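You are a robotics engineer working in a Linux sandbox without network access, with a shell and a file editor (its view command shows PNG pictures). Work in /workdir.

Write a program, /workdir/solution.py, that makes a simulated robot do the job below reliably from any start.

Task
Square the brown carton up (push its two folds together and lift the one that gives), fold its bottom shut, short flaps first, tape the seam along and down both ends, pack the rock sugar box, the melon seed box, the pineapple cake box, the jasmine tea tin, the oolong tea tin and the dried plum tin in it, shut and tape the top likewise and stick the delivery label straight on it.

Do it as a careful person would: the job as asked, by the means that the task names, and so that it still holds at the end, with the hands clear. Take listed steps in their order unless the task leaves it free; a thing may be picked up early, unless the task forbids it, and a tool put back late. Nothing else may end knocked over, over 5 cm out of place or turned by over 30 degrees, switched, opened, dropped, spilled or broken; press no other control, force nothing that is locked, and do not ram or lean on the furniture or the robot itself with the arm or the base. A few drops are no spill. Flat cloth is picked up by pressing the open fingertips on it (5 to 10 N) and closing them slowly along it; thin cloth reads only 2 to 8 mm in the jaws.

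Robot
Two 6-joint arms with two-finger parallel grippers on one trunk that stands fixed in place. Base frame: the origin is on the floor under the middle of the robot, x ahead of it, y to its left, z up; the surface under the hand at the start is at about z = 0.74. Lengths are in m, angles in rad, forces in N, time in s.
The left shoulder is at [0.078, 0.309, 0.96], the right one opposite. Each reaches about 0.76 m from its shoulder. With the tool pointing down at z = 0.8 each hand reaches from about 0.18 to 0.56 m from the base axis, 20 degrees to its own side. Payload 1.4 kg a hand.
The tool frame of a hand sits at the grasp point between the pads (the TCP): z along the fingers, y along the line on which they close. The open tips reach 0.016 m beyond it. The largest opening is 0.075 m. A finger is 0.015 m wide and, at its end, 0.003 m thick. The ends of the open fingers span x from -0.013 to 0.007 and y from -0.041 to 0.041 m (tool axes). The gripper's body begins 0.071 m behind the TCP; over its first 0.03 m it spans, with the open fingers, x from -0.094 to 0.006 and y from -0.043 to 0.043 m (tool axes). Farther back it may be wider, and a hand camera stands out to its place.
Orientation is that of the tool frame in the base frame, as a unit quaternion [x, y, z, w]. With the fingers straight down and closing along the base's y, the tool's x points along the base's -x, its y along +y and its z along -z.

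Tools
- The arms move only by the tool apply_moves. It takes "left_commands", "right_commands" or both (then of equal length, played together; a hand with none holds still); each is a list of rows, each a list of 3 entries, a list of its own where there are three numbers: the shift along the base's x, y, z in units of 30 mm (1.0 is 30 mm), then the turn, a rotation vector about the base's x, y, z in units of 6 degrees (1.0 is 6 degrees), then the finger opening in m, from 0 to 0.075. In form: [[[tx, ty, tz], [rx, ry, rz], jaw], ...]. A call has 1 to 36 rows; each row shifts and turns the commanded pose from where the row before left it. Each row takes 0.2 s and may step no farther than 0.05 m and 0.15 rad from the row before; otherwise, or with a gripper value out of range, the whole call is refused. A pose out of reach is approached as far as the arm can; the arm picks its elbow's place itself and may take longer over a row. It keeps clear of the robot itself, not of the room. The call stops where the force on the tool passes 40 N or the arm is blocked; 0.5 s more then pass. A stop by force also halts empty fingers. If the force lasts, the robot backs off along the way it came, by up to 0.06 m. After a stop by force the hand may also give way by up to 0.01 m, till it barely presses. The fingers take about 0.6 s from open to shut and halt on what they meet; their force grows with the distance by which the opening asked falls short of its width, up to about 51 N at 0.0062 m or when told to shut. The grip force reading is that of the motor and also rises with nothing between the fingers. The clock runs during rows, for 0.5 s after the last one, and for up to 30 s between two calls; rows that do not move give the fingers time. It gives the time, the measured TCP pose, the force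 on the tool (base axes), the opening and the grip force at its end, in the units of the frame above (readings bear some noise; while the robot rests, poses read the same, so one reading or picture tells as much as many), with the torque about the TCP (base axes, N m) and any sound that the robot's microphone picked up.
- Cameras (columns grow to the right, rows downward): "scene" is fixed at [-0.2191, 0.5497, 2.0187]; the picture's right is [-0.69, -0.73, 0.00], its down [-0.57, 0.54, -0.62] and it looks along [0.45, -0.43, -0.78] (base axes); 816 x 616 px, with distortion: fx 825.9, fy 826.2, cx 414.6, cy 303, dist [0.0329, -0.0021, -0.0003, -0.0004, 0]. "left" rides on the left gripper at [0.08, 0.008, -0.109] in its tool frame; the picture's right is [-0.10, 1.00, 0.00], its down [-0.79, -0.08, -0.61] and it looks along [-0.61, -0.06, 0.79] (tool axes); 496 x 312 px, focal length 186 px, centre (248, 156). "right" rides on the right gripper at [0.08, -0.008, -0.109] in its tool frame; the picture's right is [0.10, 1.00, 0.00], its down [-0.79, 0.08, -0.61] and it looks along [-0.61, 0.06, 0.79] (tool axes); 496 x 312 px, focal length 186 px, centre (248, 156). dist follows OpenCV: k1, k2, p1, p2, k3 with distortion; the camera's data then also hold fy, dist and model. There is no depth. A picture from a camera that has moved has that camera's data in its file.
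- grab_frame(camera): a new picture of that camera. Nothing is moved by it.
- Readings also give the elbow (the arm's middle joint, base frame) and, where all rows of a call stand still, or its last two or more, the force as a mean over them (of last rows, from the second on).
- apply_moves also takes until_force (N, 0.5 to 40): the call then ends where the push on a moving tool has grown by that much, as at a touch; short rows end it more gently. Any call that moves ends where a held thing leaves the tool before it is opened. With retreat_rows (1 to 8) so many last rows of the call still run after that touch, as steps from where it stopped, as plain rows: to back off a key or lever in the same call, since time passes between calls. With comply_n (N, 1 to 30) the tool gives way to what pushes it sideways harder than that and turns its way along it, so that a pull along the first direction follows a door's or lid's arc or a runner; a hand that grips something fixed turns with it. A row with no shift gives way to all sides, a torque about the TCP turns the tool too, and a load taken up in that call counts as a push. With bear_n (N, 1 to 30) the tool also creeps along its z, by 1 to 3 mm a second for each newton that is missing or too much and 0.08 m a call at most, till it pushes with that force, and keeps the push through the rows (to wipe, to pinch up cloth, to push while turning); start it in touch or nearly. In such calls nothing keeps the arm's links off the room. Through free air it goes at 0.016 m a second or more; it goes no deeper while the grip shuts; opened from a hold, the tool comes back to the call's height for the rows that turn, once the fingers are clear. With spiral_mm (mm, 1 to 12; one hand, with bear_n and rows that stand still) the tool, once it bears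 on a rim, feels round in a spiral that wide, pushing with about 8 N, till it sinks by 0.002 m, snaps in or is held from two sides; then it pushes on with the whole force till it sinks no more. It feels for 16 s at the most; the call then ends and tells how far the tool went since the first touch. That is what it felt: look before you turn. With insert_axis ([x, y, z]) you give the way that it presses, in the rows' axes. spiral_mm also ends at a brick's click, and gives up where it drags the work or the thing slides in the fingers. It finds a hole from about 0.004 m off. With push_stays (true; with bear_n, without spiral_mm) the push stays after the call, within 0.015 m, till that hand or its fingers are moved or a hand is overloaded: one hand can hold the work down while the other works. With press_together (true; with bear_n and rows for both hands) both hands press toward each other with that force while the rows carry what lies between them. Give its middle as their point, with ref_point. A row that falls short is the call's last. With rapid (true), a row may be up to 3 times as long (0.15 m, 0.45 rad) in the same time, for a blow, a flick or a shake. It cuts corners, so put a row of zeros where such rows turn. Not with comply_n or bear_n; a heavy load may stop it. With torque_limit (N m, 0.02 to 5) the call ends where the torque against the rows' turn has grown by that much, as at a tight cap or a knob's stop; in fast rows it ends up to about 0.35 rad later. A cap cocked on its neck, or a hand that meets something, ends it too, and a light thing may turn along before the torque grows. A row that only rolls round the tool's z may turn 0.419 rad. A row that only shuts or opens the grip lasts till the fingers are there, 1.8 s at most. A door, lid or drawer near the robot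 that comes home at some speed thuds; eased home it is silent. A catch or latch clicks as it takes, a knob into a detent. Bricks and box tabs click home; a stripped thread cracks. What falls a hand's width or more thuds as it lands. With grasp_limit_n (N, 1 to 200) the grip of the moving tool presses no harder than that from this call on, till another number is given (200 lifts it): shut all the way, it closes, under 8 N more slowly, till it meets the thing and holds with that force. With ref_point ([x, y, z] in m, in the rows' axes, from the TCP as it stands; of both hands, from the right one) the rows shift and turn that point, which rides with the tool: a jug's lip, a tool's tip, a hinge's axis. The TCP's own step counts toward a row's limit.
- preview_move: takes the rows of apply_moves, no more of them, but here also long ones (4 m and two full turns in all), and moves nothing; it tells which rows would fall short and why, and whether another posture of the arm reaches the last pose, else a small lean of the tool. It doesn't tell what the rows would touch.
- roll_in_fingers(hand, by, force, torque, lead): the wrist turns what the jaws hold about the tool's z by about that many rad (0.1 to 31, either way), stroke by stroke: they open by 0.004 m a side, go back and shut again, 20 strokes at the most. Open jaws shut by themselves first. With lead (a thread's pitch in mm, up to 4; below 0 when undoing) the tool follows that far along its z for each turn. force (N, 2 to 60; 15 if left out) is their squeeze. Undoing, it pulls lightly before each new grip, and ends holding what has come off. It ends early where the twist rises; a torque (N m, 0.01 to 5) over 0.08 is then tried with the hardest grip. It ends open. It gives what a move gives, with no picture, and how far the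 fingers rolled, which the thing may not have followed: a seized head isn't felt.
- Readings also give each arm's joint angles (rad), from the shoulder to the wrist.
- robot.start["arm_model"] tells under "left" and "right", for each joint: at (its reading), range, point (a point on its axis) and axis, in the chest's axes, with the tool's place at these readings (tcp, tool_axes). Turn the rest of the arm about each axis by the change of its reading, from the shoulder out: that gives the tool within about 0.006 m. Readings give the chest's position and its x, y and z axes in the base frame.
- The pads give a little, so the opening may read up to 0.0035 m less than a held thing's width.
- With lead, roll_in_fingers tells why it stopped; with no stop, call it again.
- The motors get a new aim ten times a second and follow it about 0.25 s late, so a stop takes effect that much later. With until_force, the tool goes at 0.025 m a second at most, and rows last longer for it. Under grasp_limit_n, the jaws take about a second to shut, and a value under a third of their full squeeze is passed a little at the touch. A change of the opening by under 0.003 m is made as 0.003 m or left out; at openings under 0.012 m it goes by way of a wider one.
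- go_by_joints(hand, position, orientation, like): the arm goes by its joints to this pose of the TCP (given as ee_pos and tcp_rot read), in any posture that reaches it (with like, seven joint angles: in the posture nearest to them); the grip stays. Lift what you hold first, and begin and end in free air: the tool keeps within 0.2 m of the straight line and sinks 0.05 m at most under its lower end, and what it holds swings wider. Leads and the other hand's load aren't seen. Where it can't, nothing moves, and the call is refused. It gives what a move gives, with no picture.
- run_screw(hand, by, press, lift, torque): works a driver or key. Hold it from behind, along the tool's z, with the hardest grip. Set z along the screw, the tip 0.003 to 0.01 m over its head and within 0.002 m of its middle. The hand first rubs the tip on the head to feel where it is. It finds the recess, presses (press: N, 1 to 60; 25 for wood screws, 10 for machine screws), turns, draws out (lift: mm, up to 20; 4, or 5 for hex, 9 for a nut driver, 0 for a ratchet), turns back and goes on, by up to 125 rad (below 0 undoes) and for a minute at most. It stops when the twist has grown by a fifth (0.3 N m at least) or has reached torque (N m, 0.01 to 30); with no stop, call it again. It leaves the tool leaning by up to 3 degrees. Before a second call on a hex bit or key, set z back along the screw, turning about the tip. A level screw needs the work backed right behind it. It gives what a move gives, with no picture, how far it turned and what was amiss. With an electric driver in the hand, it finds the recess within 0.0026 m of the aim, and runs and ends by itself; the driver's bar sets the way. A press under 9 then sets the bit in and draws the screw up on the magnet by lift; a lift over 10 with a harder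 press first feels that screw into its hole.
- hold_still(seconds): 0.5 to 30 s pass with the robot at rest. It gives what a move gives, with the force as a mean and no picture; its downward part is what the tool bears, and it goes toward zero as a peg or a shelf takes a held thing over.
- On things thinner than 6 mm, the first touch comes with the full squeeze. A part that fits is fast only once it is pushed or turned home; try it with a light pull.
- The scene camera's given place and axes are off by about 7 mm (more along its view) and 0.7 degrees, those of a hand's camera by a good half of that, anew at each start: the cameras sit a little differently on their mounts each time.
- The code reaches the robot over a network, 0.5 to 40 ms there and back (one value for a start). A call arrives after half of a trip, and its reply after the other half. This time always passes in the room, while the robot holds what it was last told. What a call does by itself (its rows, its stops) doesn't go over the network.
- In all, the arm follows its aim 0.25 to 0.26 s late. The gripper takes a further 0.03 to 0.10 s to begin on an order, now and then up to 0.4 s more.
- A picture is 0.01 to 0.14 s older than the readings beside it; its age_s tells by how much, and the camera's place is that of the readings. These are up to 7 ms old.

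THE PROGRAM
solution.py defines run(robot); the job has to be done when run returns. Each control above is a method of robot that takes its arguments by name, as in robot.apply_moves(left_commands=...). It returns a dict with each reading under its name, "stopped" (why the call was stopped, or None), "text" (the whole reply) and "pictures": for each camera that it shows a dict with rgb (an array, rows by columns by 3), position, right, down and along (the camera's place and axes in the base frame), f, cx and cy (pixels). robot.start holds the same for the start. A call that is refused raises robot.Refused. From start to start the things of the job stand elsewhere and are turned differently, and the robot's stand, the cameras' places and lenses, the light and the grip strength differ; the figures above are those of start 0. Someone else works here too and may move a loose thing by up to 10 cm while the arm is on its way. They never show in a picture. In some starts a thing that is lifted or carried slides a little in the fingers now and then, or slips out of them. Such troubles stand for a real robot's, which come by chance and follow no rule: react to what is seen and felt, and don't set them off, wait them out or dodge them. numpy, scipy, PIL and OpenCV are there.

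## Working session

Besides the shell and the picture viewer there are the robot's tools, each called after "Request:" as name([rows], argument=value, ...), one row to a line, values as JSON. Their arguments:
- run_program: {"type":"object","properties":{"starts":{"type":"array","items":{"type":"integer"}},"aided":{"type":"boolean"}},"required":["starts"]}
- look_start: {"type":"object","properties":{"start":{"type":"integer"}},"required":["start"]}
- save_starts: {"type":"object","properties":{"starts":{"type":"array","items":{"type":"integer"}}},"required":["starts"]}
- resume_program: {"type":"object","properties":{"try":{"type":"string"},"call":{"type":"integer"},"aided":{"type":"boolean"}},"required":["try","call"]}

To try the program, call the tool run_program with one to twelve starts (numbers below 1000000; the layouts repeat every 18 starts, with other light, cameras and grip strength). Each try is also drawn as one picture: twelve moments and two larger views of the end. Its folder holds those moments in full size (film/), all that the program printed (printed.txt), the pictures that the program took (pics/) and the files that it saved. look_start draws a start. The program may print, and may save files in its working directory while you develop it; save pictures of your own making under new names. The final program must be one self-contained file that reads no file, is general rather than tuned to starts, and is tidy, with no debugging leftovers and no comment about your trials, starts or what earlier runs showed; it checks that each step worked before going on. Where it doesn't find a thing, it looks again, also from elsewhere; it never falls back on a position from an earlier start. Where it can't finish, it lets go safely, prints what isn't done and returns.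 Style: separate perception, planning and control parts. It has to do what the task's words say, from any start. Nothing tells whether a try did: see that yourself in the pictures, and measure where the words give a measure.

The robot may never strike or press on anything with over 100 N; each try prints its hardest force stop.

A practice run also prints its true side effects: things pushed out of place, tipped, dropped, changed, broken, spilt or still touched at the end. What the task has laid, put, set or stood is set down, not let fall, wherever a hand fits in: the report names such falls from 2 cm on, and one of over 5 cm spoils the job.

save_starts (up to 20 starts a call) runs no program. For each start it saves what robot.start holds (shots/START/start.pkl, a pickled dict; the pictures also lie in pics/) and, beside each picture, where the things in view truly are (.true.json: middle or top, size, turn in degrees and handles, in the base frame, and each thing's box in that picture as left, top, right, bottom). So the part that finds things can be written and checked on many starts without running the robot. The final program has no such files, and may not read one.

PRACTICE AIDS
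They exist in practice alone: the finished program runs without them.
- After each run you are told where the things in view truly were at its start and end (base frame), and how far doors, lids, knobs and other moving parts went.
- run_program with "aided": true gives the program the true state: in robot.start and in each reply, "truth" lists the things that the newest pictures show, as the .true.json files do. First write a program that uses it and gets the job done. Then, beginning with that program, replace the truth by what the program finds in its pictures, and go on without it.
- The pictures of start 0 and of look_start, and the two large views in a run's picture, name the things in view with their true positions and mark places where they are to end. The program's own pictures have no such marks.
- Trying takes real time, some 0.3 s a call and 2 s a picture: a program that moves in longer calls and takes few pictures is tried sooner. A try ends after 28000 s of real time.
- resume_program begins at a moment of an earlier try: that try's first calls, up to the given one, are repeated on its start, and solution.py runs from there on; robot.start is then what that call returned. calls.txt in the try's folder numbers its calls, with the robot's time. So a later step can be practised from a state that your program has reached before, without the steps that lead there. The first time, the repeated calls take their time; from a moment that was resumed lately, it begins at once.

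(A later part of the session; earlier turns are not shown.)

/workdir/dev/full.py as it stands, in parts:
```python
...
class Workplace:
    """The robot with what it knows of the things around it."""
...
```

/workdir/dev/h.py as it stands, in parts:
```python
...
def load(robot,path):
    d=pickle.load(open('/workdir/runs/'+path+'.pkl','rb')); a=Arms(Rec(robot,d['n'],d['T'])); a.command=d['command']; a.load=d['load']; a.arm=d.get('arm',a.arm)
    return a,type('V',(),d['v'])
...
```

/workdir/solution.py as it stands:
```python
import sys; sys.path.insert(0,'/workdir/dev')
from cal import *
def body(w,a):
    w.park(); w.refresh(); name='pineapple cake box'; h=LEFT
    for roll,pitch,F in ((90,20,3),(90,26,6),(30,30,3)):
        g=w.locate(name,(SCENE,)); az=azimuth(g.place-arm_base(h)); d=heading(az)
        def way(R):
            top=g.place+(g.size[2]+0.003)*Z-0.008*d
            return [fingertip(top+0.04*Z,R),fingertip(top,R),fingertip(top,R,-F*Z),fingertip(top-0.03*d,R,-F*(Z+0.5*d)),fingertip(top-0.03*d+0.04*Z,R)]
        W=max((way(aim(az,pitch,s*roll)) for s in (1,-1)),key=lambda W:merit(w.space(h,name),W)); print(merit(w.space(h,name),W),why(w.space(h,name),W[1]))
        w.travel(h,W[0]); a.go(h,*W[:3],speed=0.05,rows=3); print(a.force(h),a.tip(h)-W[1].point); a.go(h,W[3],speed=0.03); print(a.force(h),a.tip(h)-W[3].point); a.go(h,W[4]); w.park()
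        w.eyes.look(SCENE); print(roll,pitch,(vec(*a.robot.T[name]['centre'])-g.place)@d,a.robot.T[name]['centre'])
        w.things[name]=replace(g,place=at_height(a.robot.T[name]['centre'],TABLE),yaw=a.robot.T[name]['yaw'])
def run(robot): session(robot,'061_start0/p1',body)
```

```bash
cd /workdir; for r in 038 039 042 041 043 047; do echo "######## $r"; cat runs/${r}_start0/solution.py; done; grep -n "def lean" -A12 dev/lib.py; grep -n "def gun_R" -B8 -A40 dev/lib.py
```

```text
######## 038
import sys; sys.path.insert(0,'/workdir/dev')
from lib import *
def run(robot):
    b=restore(robot,'030_start0/a'); h='left'
    M,e,f=cframe(b)
    H=M; ax=-e
    R=aim(azim(e),22); G=H-0.085*e+0.052*Z
    b.play(left=b.jline(h,G-0.06*e+0.05*Z,R,0.04)); b.go(h,G-0.05*e+0.02*Z); b.go(h,G); b.go(h,jaw=0,n=4)
    Q=rot(Z,rad(-45-azim(e))); C=M+0.076*f; C2=V(0.42,-0.17,0.917)
    G=C2+Q@(G-C); H=C2+Q@(H-C); R=Q@R; ax=Q@ax
    b.go(h,G+0.002*Z,R,step=0.01,turn=0.05); b.go(h,G,n=2)
    b.play(left=dense(b,h,[(*press(h,H+rot(ax,rad(be))@(G-H),rot(ax,rad(be))@R,-6*Z,H,tau*ax),0) for be,tau in ((0,0),(10,0.3),(20,0.45),(35,0.4),(50,0.3),(65,0.28),(75,0.25))],n=4))
    b.robot.hold_still(seconds=4)
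    Q=rot(ax,rad(45)); b.go(h,H+Q@(G-H),Q@R,n=6); b.go(h,jaw=0.025,n=3)
    b.go(h,b.cmd[h][0]-0.06*e+0.01*Z,step=0.015); print(state(b))
    b.go(h,b.cmd[h][0]+0.07*Z)
    h='right'
    c=V(0.433,-0.603,0.769); u=hd(5); v=np.cross(Z,u); G=c-0.046*u-0.017*v; G[2]=0.757
    a=12; u=hd(16); v=np.cross(Z,u)
    R=frame(-Z*np.cos(rad(a))+u*np.sin(rad(a)),-v)
    b.play(right=b.jline(h,G+0.09*Z-0.02*u,R,0.06)); b.go(h,G+0.04*Z); b.go(h,G+0.01*Z); b.go(h,G-0.02*Z,until_force=4); b.go(h,b.pose(h)[0],R,n=2); b.go(h,jaw=0,n=4); b.grab('scene'); g=b.truth.get('red tape gun')
    u=hd(g['yaw']); v=np.cross(Z,u); G,R=b.pose(h)
    Gm=np.column_stack([u,v,Z]); b.Rg=Gm.T@R; b.pg=Gm.T@(G-V(*g['centre']))-ROLLER; print(b.pg)
    b.play(right=dense(b,h,[(*press(h,G+z*Z,R,4.3*Z,G+0.07*u),0) for z in (0.01,0.05)],n=4))
    M,e,f=cframe(b); t=-e; C=M+0.076*f; C[2]=0.919
    r=C-0.15*t-0.045*Z
    b.play(right=b.jline(h,*gun_key(b,r-0.08*f+0.1*Z,t,100))); b.play(right=dense(b,h,[gun_key(b,r,t,100)])); b.go(h,n=2)
    S=M+0.076*f+0.045*t; R=aim(azim(e),52); h='left'
    b.play(left=b.jline(h,*tip(h,S+0.08*Z,aim(azim(e),42),jaw=0.075)))
    b.play(left=dense(b,h,[tip(h,S+z*Z,R,-F*(Z-0.12*e),jaw=j) for z,F,j in ((0.045,0,.075),(0.035,3,.065),(0.02,8,.05),(0,11,.05))],n=4))
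    print(b.force(h),state(b))
    b.grab('scene'); b.go('right',n=1); b.C=C; b.t=t; g=b.truth.get('red tape gun'); print(g,V(*g['centre'])-(roller(b)-gun_R(t,100)@ROLLER)); checkpoint(b,'a')
    h='right'; print(np.linalg.norm(b.cmd['left'][0]-b.pose('left')[0])); C=C+0.008*Z
    def st(x,z,phi,Ft,Fz,pic=0,n=4):
        b.play(right=dense(b,h,[gun_key(b,C+x*t+z*Z,t,phi,Ft*t-Fz*Z)],n=n))
        r=roller(b)-C; F=b.force(h)+4.3*Z
        print(f'{x:.3f} {z:.3f} {phi}: r {r@t:.3f} {r[2]:.3f} F {F@t:.1f} {F[2]:.1f}',state(b,'FBF BBF'))
        if pic: b.grab('scene'); b.grab('left')
    st(-0.135,-0.05,100,0,0); st(-0.1245,-0.05,100,2.5,0)
    st(-0.1245,0,100,2,0,n=6); st(-0.124,0.022,95,0,0); st(-0.095,0.02,90,0,0)
    st(-0.095,0.011,85,0,6); st(-0.05,0.011,80,1,8,1)
    b.go(h,n=1); checkpoint(b,'b')
    b.go('left',*b.pose('left'),n=4); b.go('left',b.cmd['left'][0]+0.05*Z+0.03*t); print(state(b))
    R=aim(azim(e)-45,45); S=C+0.066*f+0.02*t
    b.play(left=dense(b,'left',[tip('left',S+0.04*Z,R),tip('left',S,R,-8*Z)],n=8))
    st(0.03,0.011,70,1,6); st(0.10,0.011,55,1,6,1); b.go(h,n=1); checkpoint(b,'c')
######## 039
import sys; sys.path.insert(0,'/workdir/dev')
from lib import *
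def run(robot):
    b=restore(robot,'038_start0/a'); C=b.C; t=b.t; st=stepper(b); e=-t; f=np.cross(Z,e); print(C)
    st(-0.135,-0.05,100,0,0); st(-0.128,-0.05,100,4,0); st(-0.128,-0.025,100,4,0); st(-0.128,0,100,4,0,1)
    st(-0.128,0.028,95,0,0); st(-0.10,0.025,90,0,0); st(-0.10,0.013,85,0,6)
    st(-0.075,0.013,80,1,7); st(-0.05,0.013,80,1,7,1)
    b.go('left',*b.pose('left'),n=4); b.go('left',b.cmd['left'][0]+0.05*Z+0.03*t)
    R=aim(azim(e)-45,45); S=C+0.066*f+0.02*t
    b.play(left=dense(b,'left',[tip('left',S+0.04*Z,R),tip('left',S,R,-7*Z)],n=8))
    checkpoint(b,'a')
    for x in (-0.025,0,0.025,0.05,0.075): st(x,0.013,75,1,7)
    st(0.1,0.013,60,1,7,1); b.go('right',n=1); checkpoint(b,'b')
######## 042
import sys; sys.path.insert(0,'/workdir/dev')
from lib import *
def run(robot):
    b=restore(robot,'039_start0/b'); C=b.C; t=b.t; st=stepper(b); e=-t; f=np.cross(Z,e)
    R=aim(azim(e)-45,45); S=C+0.066*f+0.02*t
    b.play(left=dense(b,'left',[tip('left',S,R),tip('left',S+0.02*Z,R)],n=3))
    st(0.108,0.016,45,0,1,y=-0.005); st(0.135,0.016,35,0,0,y=-0.005); st(0.135,-0.008,30,0,0,y=-0.005)
    R=aim(azim(e)-25,55); S=C+0.035*f+0.025*t
    b.play(left=dense(b,'left',[tip('left',S+0.02*Z,R),tip('left',S,R,-13*Z)],n=6)); print(b.force('left'))
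    b.go('right',n=1); checkpoint(b,'a')
    for z,F in ((-0.008,2),(-0.008,4.5),(-0.03,4.5),(-0.055,4.5),(-0.08,4.5)): st(0.12,z,30,-F,0,z==-0.08,y=-0.005)
    for phi in (38,44,50,56,62): st(0.12,-0.08,phi,-4,0,y=-0.005)
    st(0.15,-0.08,55,0,0); st(0.17,0.03,70,0,0,n=8); st(0.1,0.08,70,0,0,1,n=8,y=0.1)
    b.go('right',n=1); checkpoint(b,'b')
######## 041
import sys; sys.path.insert(0,'/workdir/dev')
from lib import *
def run(robot):
    b=restore(robot,'040_start0/b'); C=b.C; t=b.t; e=-t; f=np.cross(Z,e); h='right'
    b.go('left',*b.pose('left'),n=4); b.go('left',b.cmd['left'][0]+0.07*Z+0.04*f)
    b.play(right=b.jline(h,*gun_key(b,C-0.2*f-0.1*t+0.05*Z,t,70)))
    u=hd(16); G=np.column_stack([u,np.cross(Z,u),Z]); c=V(0.43,-0.593,0.769); p=c+G@(b.pg+ROLLER); R=G@b.Rg
    b.play(right=b.jline(h,*press(h,p+0.06*Z,R,4.3*Z,p+0.07*u),0)); b.play(right=dense(b,h,[(*press(h,p+z*Z,R,F*Z,p+0.07*u),0) for z,F in ((0.003,4.3),(0,0))],n=5)); b.go(h,jaw=0.05,n=3); b.go(h,p+0.08*Z)
    b.play(right=b.jline(h,V(0.3,-0.42,1.0),aim(0,70),0.075))
    M,e,f=cframe(b); C=M+0.076*f
    b.jgo('left',*view_pose(C-0.112*e-0.03*Z,azim(e),15,0.16,off=30),0.075); b.grab('left')
    b.jgo('left',V(0.3,0.25,1.0),aim(-20,60))
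    for az in range(80,20,-5):
        P=view_pose(C+0.112*e-0.03*Z,az,25,0.17,off=30)
        if marg(h,*P)>0.05: break
    b.jgo(h,*P); b.grab(h); b.play(right=b.jline(h,V(0.3,-0.42,1.0),aim(0,70),0.075)); b.grab('scene')
    b.go('right',n=1); checkpoint(b,'a')
######## 043
import sys; sys.path.insert(0,'/workdir/dev')
from h import *
def squeeze_R(hand,e,lean,fwd,roll=0):
    n=SIDE[hand]*e; f=np.cross(Z,e)
    z=n*sin(lean)+cos(lean)*(-Z*cos(fwd)+f*sin(fwd))
    return frame(z,np.cross(Z,z))@turn(Z,roll)
def cf(a):
    c=a.robot.T['brown carton']; e=heading(c['yaw']); f=np.cross(Z,e); return at_height(vec(*c['centre'])+0.076*f,TABLE),e,f
def run(robot):
    a=Arms(Rec(robot,330)); grab(a,'scene'); C,e,f=cf(a); print(state(a))
    box=standing_block(C,(0.227,0.156,0.18),azimuth(e))
    def both(P,e,gap,F,lean,fwd,up=0): return {h:fingertip(P-SIDE[h]*e*(0.1165+gap),squeeze_R(h,e,lean,fwd),F*SIDE[h]*e+up*Z) for h in SIDE}
    def go(*ws,speed=0.08): a.follow(speed,2,**{h:[w[h] for w in ws] for h in SIDE})
    P=C+0.16*Z; K=lambda P,e,g,F:{'left':both(P,e,g,F,35,0)['left'],'right':both(P,e,g,F,15,45)['right']}
    for h in SIDE: travel(a,h,K(P+0.04*Z,e,0.02,0)[h],[box]+things(a))
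    go(K(P,e,0.015,0),K(P,e,0,4))
    C2=vec(0.43,-0.15,TABLE); y0=azimuth(e)
    go(*[K(P+(C2-C)*t+0.002*Z,heading(y0+(-85-y0)*t),0,4) for t in np.linspace(0,1,8)]); print(state(a))
    e=heading(-85); P=C2+0.16*Z; go(K(P,e,0,4),K(P,e,0.02,0)); C,e,f=cf(a); print(state(a)); 
    G=C-0.056*f+0.092*Z
    go(both(G+0.05*Z,e,0.03,0,50,45),both(G,e,0.015,0,50,45)); save(a,'a')
    go(both(G,e,0,4,50,45))
    def show(t): print(t,state(a,''),a.robot.T['brown carton front wall']['centre'] if 0 else '',*[(a.force(h).round(1),((a.tip(h)-C)@np.array([e,f,Z]).T*1e3).round()) for h in SIDE])
    show('grip')
    for df,z in ((-0.056,0.11),(-0.05,0.135),(-0.05,0.16),(-0.06,0.18),(-0.08,0.19),(-0.104,0.175)):
        go(both(C+df*f+z*Z,e,0,4,50,45,0.4)); show(z)
    grab(a,'scene')
    E=C-0.076*f
    for el in (100,85,70,55,42,33):
        go(both(E+0.159*(cos(el)*f+sin(el)*Z),e,0,4,50,45,-0.5)); show(el)
    P=E+0.159*(cos(33)*f+sin(33)*Z)
    go(both(P,e,0.02,0,50,45),both(P+0.12*Z-0.05*f,e,0.06,0,50,45)); grab(a,'scene'); show('end'); save(a,'b')
######## 047
import sys; sys.path.insert(0,'/workdir/dev')
from h import *
def squeeze_R(hand,e,lean,fwd):
    n=SIDE[hand]*e; f=np.cross(Z,e)
    z=n*sin(lean)+cos(lean)*(-Z*cos(fwd)+f*sin(fwd))
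    R=frame(z,n); return R if R[:,1]@np.cross(Z,z)>0 else frame(z,-n)
def cf(a):
    c=a.robot.T['brown carton']; e=heading(c['yaw']); f=np.cross(Z,e); return at_height(vec(*c['centre'])+0.076*f,TABLE),e,f
def run(robot):
    a,_=load(robot,'043_start0/a'); C,e,f=cf(a)
    def both(P,gap,F,fwd=45,up=0): return {h:fingertip(P-SIDE[h]*e*(0.1165+gap),squeeze_R(h,e,42,fwd),F*SIDE[h]*e+up*Z) for h in SIDE}
    def go(*ws,speed=0.06): a.follow(speed,2,**{h:[w[h] for w in ws]+[ws[-1][h]] for h in SIDE})
    def show(t): print(t,state(a,''),*[((a.force(h)@np.array([e,f,Z]).T).round(1),((a.tip(h)-C)@np.array([e,f,Z]).T*1e3).round()) for h in SIDE])
    G=C+0.112*Z
    for stage,(back,high,f0) in enumerate(((0.076,0.112,65),(0.067,0.076,60))):
        go(both(G,0.015,0,f0),speed=0.1); go(both(G,0,3,f0),both(G,0,9,f0)); show('grip')
        r=math.hypot(back,high); e0=math.degrees(math.atan2(high,-back)); turn_by=f0-5
        end=C+(0.0 if stage else -0.02)*f; E=end-high*f; P1=E+r*(cos(e0-turn_by)*f+sin(e0-turn_by)*Z)
        go(*[both(at_height(G+(P1-G)*t,TABLE+r*sin(e0-turn_by*t)+0.008),0,9,f0-turn_by*t,0.7) for t in (0.2,0.4,0.6,0.8,1)]); show('air')
        for el in np.linspace(e0-turn_by,e0-90,3):
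            P=E+r*(cos(el)*f+sin(el)*Z); go(both(P,0,9,5,-2)); show(round(el))
        go(both(P,0,0,5),both(P,0.015,0,5)); grab(a,'scene'); show('free'); G=P
    go(both(P+0.1*Z,0.05,0,20)); grab(a,'scene'); show('end'); save(a,'a')
176:def lean(d,a,out=0,y=None):
177-    """fingers down, leaning by a degrees toward the level direction d, by out toward +x; closing along d (or y)"""
178-    n=np.cross(Z,d); n=n*np.sign(n[0])
179-    z=unit(-Z+np.tan(rad(a))*d+np.tan(rad(out))*n); y=d if y is None else y
180-    R=frame(z,y)
181-    return R if R[0,0]<0 else frame(z,-y)
182-def tipof(b,h): p,R=b.pose(h); return p+R@TIP
183-def azim(v): return np.degrees(np.arctan2(v[1],v[0]))
184-def hd(a): return V(np.cos(rad(a)),np.sin(rad(a)),0)
185-def state(b,names='FBF BBF LBF RBF LW'):
186-    t=b.truth; s=''
187-    for k,v in t.items():
188-        if k.startswith('brown carton ') and 'now' in v:
186-    t=b.truth; s=''
187-    for k,v in t.items():
188-        if k.startswith('brown carton ') and 'now' in v:
189-            n=''.join(w[0] for w in k.split()[2:]).upper()
190-            if n in names.split(): s+=f" {n}={v['now']:.0f}"
191-    c=t['brown carton']; return f"{c['centre']} {c['yaw']} {c['tilt']}{s}"
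192-def cframe(b):
193-    c=b.truth['brown carton']; e=hd(c['yaw']); f=np.cross(Z,e); M=V(*c['centre']); M[2]=0.917; return M,e,f
194:def gun_R(t,phi):
195-    f=rad(phi); u=-(np.cos(f)*t+np.sin(f)*Z); w=np.cross(Z,t); return np.column_stack([u,np.cross(w,u),w])
196-def marg(h,p,R):
197-    q,m=ik(h,p,R); return min(m,rad(80)-abs(q[4]-np.pi/2))
198-ROLLER=V(0.1425,-0.0515,0); GCOM=V(0.03,0.005,-0.01)
199-def gun_key(b,r,t,phi,F=V(0,0,0)):
200-    G=gun_R(t,phi); p=r+G@b.pg; W=4.3*Z; com=r+G@(GCOM-ROLLER)
201-    return (*press('right',p,G@b.Rg,F+W,None,np.cross(r-p,F)+np.cross(com-p,W)),0)
202-def roller(b):
203-    p,R=b.pose('right'); G=R@b.Rg.T; return p-G@b.pg
204-def stepper(b):
205-    h='right'; C=b.C; t=b.t; w=np.cross(Z,t)
206-    def st(x,z,phi,Ft,Fz,pic=0,n=4,y=0):
207-        b.call=lambda **k:(setattr(b,'r',b.robot.apply_moves(**k)),b.note(b.r),b.r)[2]
208-        b.play(right=dense(b,h,[gun_key(b,C+x*t+z*Z+y*w,t,phi,Ft*t-Fz*Z)],n=n)); del b.call
209-        r=roller(b)-C; F=b.force(h)+4.3*Z; G=b.pose(h)[1]@b.Rg.T; a=np.degrees(rotvec(G@gun_R(t,phi).T))
210-        s=' '.join(l for l in b.r['text'].split('\n') if 'heard' in l)+(b.r['stopped'] or '')
211-        if pic:
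212-            b.grab('scene'); b.grab('left'); g=b.truth['red tape gun']; d=V(*g['centre'])-(roller(b)-G@ROLLER); d2=V(*g['handles'][0])-(roller(b)+G@(V(-0.094,-0.017,0)-ROLLER))
213-            s+=f' true-read c {d@t:.3f} {d@w:.3f} {d[2]:.3f} h {d2@t:.3f} {d2@w:.3f} {d2[2]:.3f}'
214-        print(f'{x*1e3:.0f} {z*1e3:.0f} {phi}: r {r@t*1e3:.0f} {r@w*1e3:.0f} {r[2]*1e3:.0f} a {a@t:.0f} {a@w:.0f} {a[2]:.0f} F {F@t:.1f} {F@w:.1f} {F[2]:.1f}',state(b,'FBF BBF').split(']')[1],s)
215-    return st
```

View /workdir/start0/pics/000_scene.png

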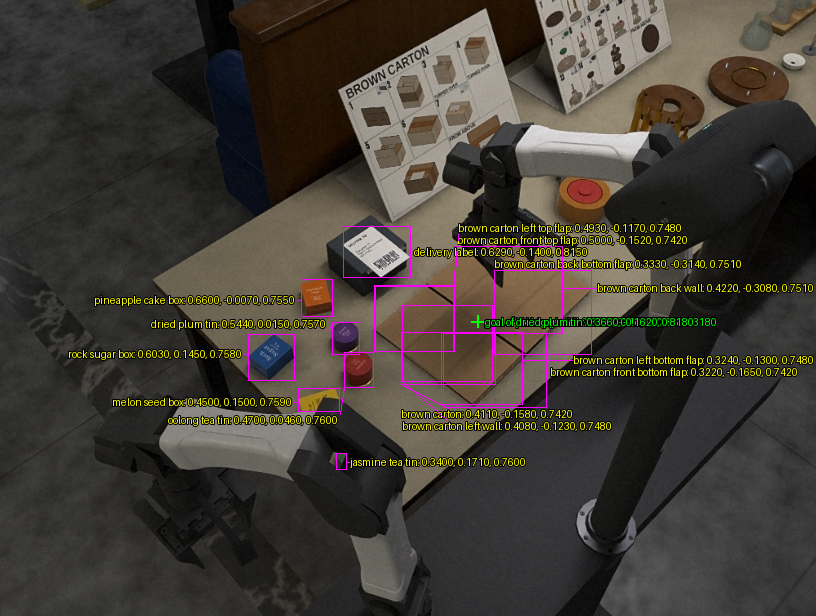

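```bash
cd /workdir; cat dev/lay.py | head -30; cat dev/layouts.py; python3 - <<'E'
import json
d=json.load(open('shots/0/pics/000_scene.true.json'))
d=d if isinstance(d,list) else d.get('things',d)
for t in d: print({k:v for k,v in t.items() if k!='box'})
E
python3 dev/lay.py; ls v
```

```text
from lib import *
import json,glob
import cv2
ims=[]
for s in range(18):
    T={}
    for f in glob.glob(f'/workdir/shots/{s}/pics/*.true.json'):
        for t in json.load(open(f))['things']: T[t['name']]=t
    pic=loadpic(f'/workdir/shots/{s}/pics/000_scene')
    res=0.004; im=ortho(pic,V(0.5,-0.15,TABLE),-Y,-X,300,200,res)[:,:,::-1].copy()
    im=(255*(im/255.)**0.7).astype(np.uint8)
    def px(p): return (int(150-(p[1]+0.15)/res),int(100-(p[0]-0.5)/res))
    for k,t in T.items():
        if 'size' in t and 'centre' in t:
            e=hd(t['yaw']); f=np.cross(Z,e); c=V(*t['centre']); a,b=t['size'][0]/2,t['size'][1]/2
            if k=='brown carton': c=c+0.075*e; a,b=0.185,0.125
            cv2.polylines(im,[np.array([px(c+i*a*e+j*b*f) for i,j in ((1,1),(1,-1),(-1,-1),(-1,1))])],True,(0,255,255),1)
    for x in (0.2,0.4,0.6,0.8): cv2.line(im,px((x,0.45)),px((x,0.42)),(0,0,255))
    for y in (0.3,0,-0.3,-0.6): cv2.line(im,px((0.1,y)),px((0.13,y)),(0,0,255))
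    c=T.get('brown carton',{'centre':[0,0],'yaw':0}); cv2.putText(im,f"{s} {c['centre'][0]:.2f},{c['centre'][1]:.2f} {c['yaw']:.0f}",(2,12),0,0.45,(255,255,255),1); ims.append(im)
cv2.imwrite('/workdir/v/a.png',np.vstack([np.hstack(ims[i:i+6]) for i in (0,6,12)]))
from cal import *
import json,glob
def truth(s):
    T={}
    for f in glob.glob(f'/workdir/shots/{s}/pics/*.true.json'):
        for t in json.load(open(f))['things']: T[t['name']]=t
    return T
if __name__=='__main__':
  for s in range(18):
    T=truth(s); row=''
    for g in GOODS:
        if g.name not in T: row+='     -      '; continue
        p=at_height(T[g.name]['centre'],TABLE+0.025); out=[]
        for h in SIDE:
            az=azimuth(p-arm_base(h)); ok=[k for k in range(20,111,2) if Arm(h).joints(p,aim(az,k))[1]>0.05]; out.append(max(ok+[0]))
        row+=f' {g.name[:3]} {out[0]:3d},{out[1]:3d}'
    print(s,row)
{'name': 'brown carton', 'centre': [0.411, -0.158, 0.742], 'size': [0.22, 0.101, 0.004], 'yaw': -86.0, 'tilt': 0, 'foot_top_z': [0.74, 0.743]}
{'name': 'rock sugar box', 'centre': [0.603, 0.145, 0.758], 'size': [0.048, 0.066, 0.036], 'yaw': 8.0, 'tilt': 0, 'foot_top_z': [0.74, 0.776]}
{'name': 'brown carton inside', 'top': [0.366, -0.162, 0.818], 'size': [0.208, 0.138], 'yaw': -86.0}
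{'name': 'melon seed box', 'centre': [0.45, 0.15, 0.759], 'size': [0.05, 0.068, 0.038], 'yaw': 157.0, 'tilt': 0, 'foot_top_z': [0.74, 0.778]}
{'name': 'pineapple cake box', 'centre': [0.66, -0.007, 0.755], 'size': [0.05, 0.062, 0.03], 'yaw': -118.0, 'tilt': 0, 'foot_top_z': [0.74, 0.77]}
{'name': 'jasmine tea tin', 'centre': [0.34, 0.171, 0.76], 'size': [0.052, 0.052, 0.04], 'yaw': -101.0, 'tilt': 0, 'foot_top_z': [0.74, 0.78]}
{'name': 'oolong tea tin', 'centre': [0.47, 0.046, 0.76], 'size': [0.052, 0.052, 0.04], 'yaw': 104.0, 'tilt': 0, 'foot_top_z': [0.74, 0.78]}
{'name': 'dried plum tin', 'centre': [0.544, 0.015, 0.757], 'size': [0.05, 0.05, 0.034], 'yaw': -81.0, 'tilt': 0, 'foot_top_z': [0.74, 0.774]}
{'name': 'delivery label', 'centre': [0.629, -0.14, 0.815], 'size': [0.076, 0.114, 0.0], 'yaw': -90.0, 'tilt': 0, 'foot_top_z': [0.814, 0.816]}
{'name': 'brown carton front bottom flap', 'centre': [0.322, -0.165, 0.742], 'handles': [[0.29, -0.132, 0.742]], 'moves': 'turns', 'axis': [-0.07, 1.0, 0.0], 'pivot': [0.36, -0.162, 0.742], 'now': 0.0, 'shut_open': [90.0, 0.0]}
{'name': 'brown carton left bottom flap', 'centre': [0.324, -0.13, 0.748], 'handles': [[0.296, -0.156, 0.749]], 'moves': 'turns', 'axis': [0.07, -1.0, 0.03], 'pivot': [0.362, -0.127, 0.748], 'now': 0.0, 'shut_open': [90.0, 0.0]}
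{'name': 'brown carton back bottom flap', 'centre': [0.333, -0.314, 0.751], 'handles': [[0.306, -0.352, 0.751]], 'moves': 'turns', 'axis': [0.07, -1.0, 0.0], 'pivot': [0.371, -0.312, 0.751], 'now': 0.0, 'shut_open': [90.0, 0.0]}
{'name': 'brown carton left wall', 'centre': [0.408, -0.123, 0.748], 'moves': 'turns', 'axis': [-1.0, -0.07, 0.0], 'pivot': [0.414, -0.198, 0.749], 'now': 2.0, 'shut_open': [90.0, 0.0]}
{'name': 'brown carton back wall', 'centre': [0.422, -0.308, 0.751], 'moves': 'turns', 'axis': [-1.0, -0.07, 0.0], 'pivot': [0.43, -0.418, 0.749], 'now': 178.0, 'shut_open': [90.0, 0.0]}
{'name': 'brown carton front top flap', 'centre': [0.5, -0.152, 0.742], 'handles': [[0.529, -0.15, 0.742]], 'moves': 'turns', 'axis': [0.07, -1.0, 0.0], 'pivot': [0.461, -0.155, 0.742], 'now': 0.0, 'shut_open': [90.0, 0.0]}
{'name': 'brown carton left top flap', 'centre': [0.493, -0.117, 0.748], 'handles': [[0.523, -0.115, 0.748]], 'moves': 'turns', 'axis': [-0.07, 1.0, -0.03], 'pivot': [0.455, -0.12, 0.748], 'now': 0.0, 'shut_open': [90.0, 0.0]}
a.png
m0.png
m1.png
m2.png
```

View /workdir/v/a.png

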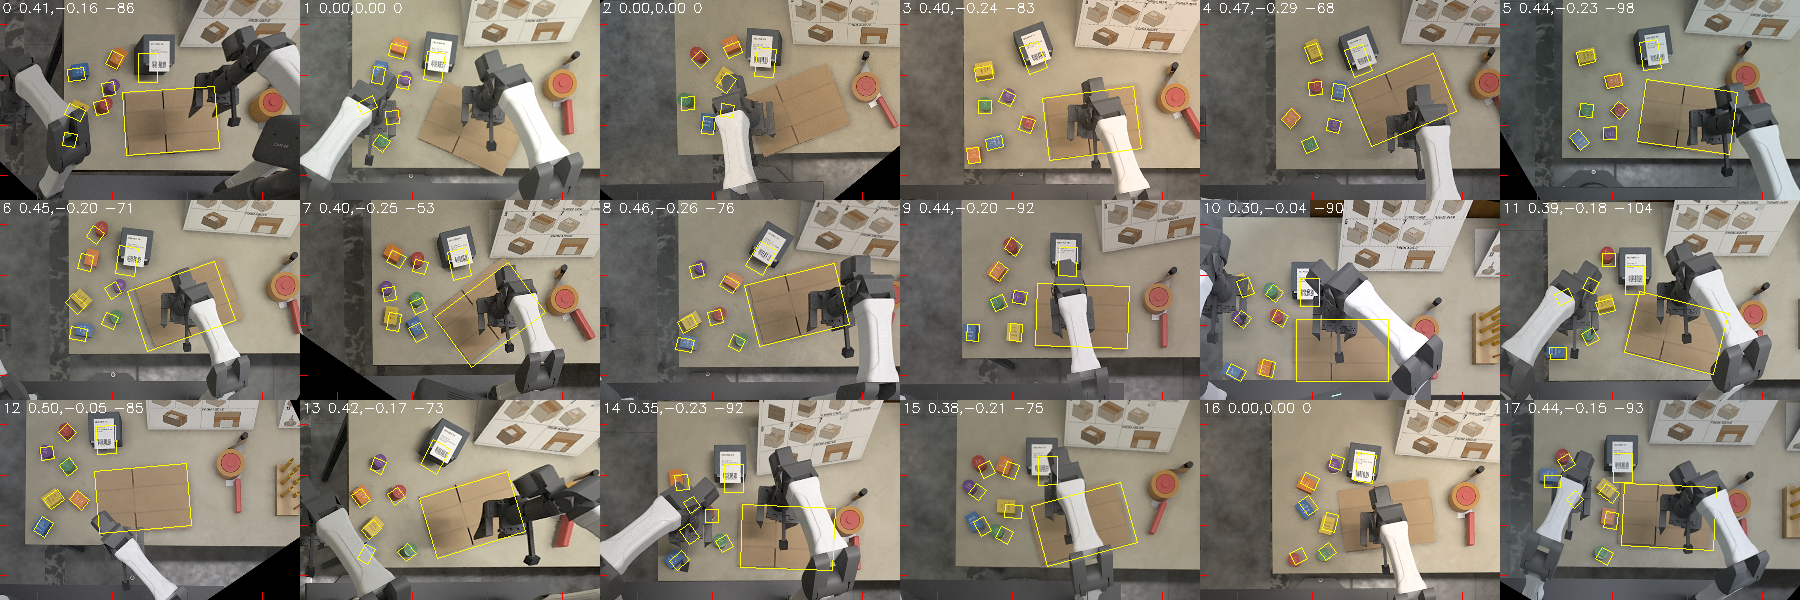

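```bash
cd /workdir
grep -n "def truth_things" -A22 dev/cal.py; cat dev/viz.py; ls runs | tail -22 | tr '\n' ' '; ls runs/056_start0 runs/057_start0; cat dev/build.py
```

```text
3:def truth_things(T):
4-    out={}
5-    for g in GOODS:
6-        if g.name in T: out[g.name]=replace(g,place=at_height(T[g.name]['centre'],TABLE),yaw=T[g.name]['yaw'])
7-    c=T['brown carton']; out['carton']=FlatCarton(at_height(vec(*c['centre'])+0.075*heading(c['yaw']),TABLE),c['yaw'])
8-    if 'delivery label' in T: out['feeder']=Feeder(at_height(T['delivery label']['centre'],TABLE),T['delivery label']['yaw']+90)
9-    if 'red tape gun' in T: out['gun']=Gun(at_height(T['red tape gun']['centre'],TABLE),T['red tape gun']['yaw'])
10-    return out
11-def errs(k,T):
12-    t=truth_things(T); return ' '.join(f"{n[:4]}({1e3*(k[n].place-t[n].place)[0]:.0f},{1e3*(k[n].place-t[n].place)[1]:.0f},{0 if n.endswith('tin') else wrap(k[n].yaw-t[n].yaw,180):.0f})" for n in k if n in t)
13-if __name__=='__main__':
14-  for path in sys.argv[1:]:
15-    shots,_,T=pickle.load(open(f'/workdir/runs/{path}/cal.pkl','rb')); t0=time.process_time()
16-    k=find_on_table([shots[0].view],{}); print(path,errs(k,T),round(time.process_time()-t0,1))
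17-    cal,k,ag=calibrate(shots,k); print('  ',errs(k,T),ag,round(time.process_time()-t0,1))
18-    v=cal.values
19-    for i,h in enumerate(SIDE): print('  ',h,np.degrees(v[9*i:9*i+6]).round(1),(v[9*i+6:9*i+9]*1e3).round(1),'mount(tool)',(shots[1+7*i].view.axes@v[18+6*i:21+6*i]@ideal_pose(h,shots[1+7*i].joints)[1]*1e3).round(1))
20-    views=[cal.view(s) for s in shots]; k=find_on_table(views[:1]+views[8:]+views[1:8],k); print('  ',errs(k,T),round(time.process_time()-t0,1))
21-    pickle.dump((cal,k),open(f'/tmp/{path}.pkl','wb'))
from h import *
def draw(view,solids,scale=2,flip=None,reach=3):
    im=np.clip(view.rgb[:,:,::-1]*255,0,255).astype(np.uint8); im[view.hidden>0]//=2
    im=cv2.resize(im,None,fx=scale,fy=scale,interpolation=cv2.INTER_CUBIC)
    if solids:
        o=Outline(view,solids,reach)
        for p,w,of in zip(o.pixels,o.weights,o.offsets):
            s=(w*np.exp(-0.5*(of/1.2)**2)).max()
            cv2.circle(im,tuple(int(round(v)) for v in (p+0.5)*scale-0.5),1,(0,255,0) if s>0.4 else (0,0,255),-1)
    if view.rgb.shape[0]==312 and flip is not False: im=im[::-1,::-1].copy()
    return im
def sheet(ims,cols,name='a'):
    H=max(i.shape[0] for i in ims); W=max(i.shape[1] for i in ims)
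    M=np.zeros((H*((len(ims)+cols-1)//cols),W*cols,3),np.uint8)
    for k,i in enumerate(ims): M[k//cols*H:k//cols*H+i.shape[0],k%cols*W:k%cols*W+i.shape[1]]=i
    k=min(1,1500/M.shape[1]); cv2.imwrite(f'/workdir/v/{name}.png',cv2.resize(M,None,fx=k,fy=k,interpolation=cv2.INTER_AREA))
049_start0 050_start0 051_start0 051_start3 051_start8 052_start0 052_start10 052_start4 053_start10 054_start10 055_start10 056_start0 056_start10 056_start12 056_start7 057_start0 058_start0 059_start0 060_start0 061_start0 062_start0 063_start0 runs/056_start0:
cal.pkl
calls.txt
film
film.png
pics
printed.txt
solution.py

runs/057_start0:
a.pkl
calls.txt
film
film.png
pics
printed.txt
solution.py
import glob,sys
s=''.join(open(f).read() for f in sorted(glob.glob('/workdir/src/*.py'))).rstrip()+'\n'
open('/workdir/dev/full.py','w').write(s)
if 'final' in sys.argv: open('/workdir/solution.py','w').write(s)
```

```bash
cd /workdir; cat runs/016_start0/printed.txt | cut -c1-150 | tail -22; cat runs/017_start0/solution.py | tail -n +3; cat runs/017_start0/printed.txt | cut -c1-130| tail -14
```

```text
2 [ 0.2 19.7 12.3] [  1.  -25.7   2.3] [-10.  24.  -4.] [0.411, -0.134, 0.742] -88.0 0 2.0
6 [-1.4 21.5 14.2] [  0.8 -25.    0.6] [-17.  27.  -9.] [0.409, -0.131, 0.742] -89.0 0 2.0
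10 [-1.  20.1 13.6] [  0.9 -23.8   0.3] [-21.  26. -12.] [0.409, -0.13, 0.742] -89.0 0 3.2
15 [-1.1 18.7 12.3] [  0.8 -22.1   2.4] [-23.  24. -14.] [0.408, -0.129, 0.742] -90.0 0 7.1
20 [-0.4 17.8 12.5] [  1.4 -19.7   3.2] [-24.  22. -13.] [0.407, -0.129, 0.742] -90.0 0 12.3
30 [ 0.  11.8  8.7] [  0.7 -13.    2.5] [-21.  16. -13.] [0.408, -0.129, 0.742] -90.0 0 21.8
40 [-0.9 10.5  9.6] [ -0.4 -10.4   3.2] [-19.  10. -14.] [0.408, -0.129, 0.742] -90.0 0 30.7
50 [-0.6  8.7  9.9] [-2.1 -8.5  3.3] [-17.   5. -13.] [0.408, -0.129, 0.742] -90.0 0 40.1
60 [-0.3  6.8  7.4] [ 0.1 -7.9  5.1] [-16.  -1. -12.] [0.408, -0.129, 0.742] -90.0 0 49.1
70 [-0.2  4.9  6.6] [-0.2 -7.1  8.6] [-14.  -6.  -9.] [0.408, -0.13, 0.742] -90.0 0 58.3
80 [-0.5  5.   5.5] [ 0.3 -6.1  9.6] [-13.  -9.  -5.] [0.408, -0.13, 0.742] -90.0 0 68.2
90 [-0.2  4.2  6.4] [-2.6 -5.6 10.2] [-12. -13.  -0.] [0.408, -0.13, 0.743] -90.0 1 77.6
100 [ 0.5 -1.  -0.3] [-1.7 -2.6 10.8] [-10. -19.   6.] [0.408, -0.13, 0.742] -90.0 0 84.8
110 [ 0.7 -0.9  0. ] [-1.  -1.7  5.9] [-8. -7. -2.] [0.408, -0.107, 0.742] -91.0 0 95.7
120 [ 0.6  0.  -1.4] [ 0.1 -1.5  2.4] [-9. -6. -8.] [0.408, -0.103, 0.742] -91.0 0 108.4
CHECKPOINT a call 27 t 36.2
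130 [ 0.9 -0.6 -0.2] [-0.5 -2.   1.7] [-9. -5. -8.] [0.408, -0.102, 0.742] -91.0 0 119.2
140 [ 1.2 -0.3 -0.5] [-1.6 -1.4  2.2] [-9. -7. -7.] [0.408, -0.102, 0.742] -92.0 0 129.1
   carton [0.409, -0.088, 0.742] -92.0 0  FBF=0 LBF=0 BBFk=0 LW=99 BWk=81 FTF=0 LTF=1 BTFk=0 RBF=-0 RW=99 RTF=-0
   carton [0.409, -0.088, 0.742] -92.0 0  FBF=0 LBF=0 BBFk=0 LW=74 BWk=106 FTF=0 LTF=1 BTFk=0 RBF=-0 RW=74 RTF=-0
   carton [0.409, -0.088, 0.742] -92.0 0  FBF=0 LBF=0 BBFk=0 LW=74 BWk=106 FTF=0 LTF=1 BTFk=0 RBF=-0 RW=74 RTF=-0
CHECKPOINT b call 36 t 45.9
def side(n,f,g,ph,h):
    mm=np.cos(rad(ph))*f-np.sin(rad(ph))*Z; z=np.cos(rad(g))*n+np.sin(rad(g))*mm
    R=frame(z,np.cross(n,mm))
    return R
def run(robot):
    b=restore(robot,'016_start0/a'); J=0; RR=lean(-V(0,-1,0),0,20)
    c=b.truth['brown carton']; yaw=c['yaw']
    e=V(np.cos(rad(yaw)),np.sin(rad(yaw)),0); A=V(*c['centre'])-0.11*e; A[2]=TABLE; B=A+0.22*e; f=np.cross(Z,e)
    R=lean(e,25,25)
    for th in (125,140,150):
        r=np.cos(rad(th))*e+np.sin(rad(th))*Z; tg=np.cos(rad(th))*Z-np.sin(rad(th))*e
        b.play(right=dense(b,'right',[tip('right',B+0.135*r-0.005*tg,R,-3*Z+tg*1,J)],n=5)); b.go('right',n=2); cart(b)
    for th in (135,115,95,75):
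        r=np.cos(rad(th))*e+np.sin(rad(th))*Z; tg=np.cos(rad(th))*Z-np.sin(rad(th))*e
        b.play(right=dense(b,'right',[tip('right',B+0.135*r-0.015*tg,lean(e,(th-100)*0.6,30),0*Z,J)],n=4)); cart(b)
    b.grab('scene'); b.go('right',n=1); cart(b); checkpoint(b,'a')
    c=b.truth['brown carton']; yaw=c['yaw']
    e=V(np.cos(rad(yaw)),np.sin(rad(yaw)),0); f=np.cross(Z,e); M=V(*c['centre']); M[2]=TABLE+0.078
    P=M-0.04*f; N={'left':e,'right':-e}
    RH={'left':lean(e,45,25),'right':lean(-e,45,25)}
    def both(P,gap,F,n):
        return b.play(**{h:dense(b,h,[tip(h,P-N[h]*(0.113+gap),RH[h],F*N[h],J)],n=n) for h in N})
    both(P+0.05*Z,0.04,0,8); both(P,0.02,0,4); both(P,0,4,6)
    for h in N: print(h,tipof(b,h)-P,b.force(h))
    for dz in (0.03,0.06,0.09,0.12,0.13):
        both(P+dz*Z,0,4,4); b.go('left',n=2); cart(b); print(b.force('left'),b.force('right'),b.truth['brown carton inside'])
    b.grab('scene'); b.go('left',n=1); b.v=(P,N,RH); checkpoint(b,'b')
CHECKPOINT a call 39 t 49.4
left [0.0234 0.0927 0.0367] [1.2 1.9 5.6]
right [-0.0105 -0.1032  0.0066] [-0.2  0.5  0.3]
   carton [0.442, -0.105, 0.745] -82.0 2  FBF=0 LBF=0 BBFk=0 LW=135 BWk=45 FTF=0 LTF=1 BTFk=0 RBF=2 RW=135
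[-0.33  0.04  0.38] [ 0.14 -0.27 -0.47] {'name': 'brown carton inside', 'top': [0.398, -0.109, 0.821], 'size': [0.208, 0.138], 'ya
   carton [0.442, -0.105, 0.742] -82.0 0  FBF=0 LBF=0 BBFk=0 LW=117 BWk=63 FTF=0 LTF=1 BTFk=0 RBF=2 RW=117
[-0.01  0.01 -0.01] [-0.42 -0.1  -0.23] {'name': 'brown carton inside', 'top': [0.398, -0.111, 0.818], 'size': [0.208, 0.138], 'ya
   carton [0.44, -0.103, 0.742] -84.0 0  FBF=0 LBF=0 BBFk=0 LW=92 BWk=88 FTF=0 LTF=1 BTFk=0 RBF=1 RW=92
[-0.33  0.28 -0.6 ] [ 0.2  -0.03 -0.23] {'name': 'brown carton inside', 'top': [0.395, -0.107, 0.818], 'size': [0.208, 0.138], 'ya
   carton [0.44, -0.103, 0.742] -84.0 0  FBF=0 LBF=0 BBFk=0 LW=92 BWk=88 FTF=0 LTF=1 BTFk=0 RBF=1 RW=92
[ 0.13  0.17 -0.13] [-0.27  0.08  0.04] {'name': 'brown carton inside', 'top': [0.395, -0.107, 0.818], 'size': [0.208, 0.138], 'ya
   carton [0.44, -0.103, 0.742] -84.0 0  FBF=0 LBF=0 BBFk=0 LW=92 BWk=88 FTF=0 LTF=1 BTFk=0 RBF=1 RW=92
[-0.02  0.26 -0.3 ] [ 0.13 -0.07 -0.34] {'name': 'brown carton inside', 'top': [0.395, -0.107, 0.818], 'size': [0.208, 0.138], 'ya
CHECKPOINT b call 54 t 66.5
```

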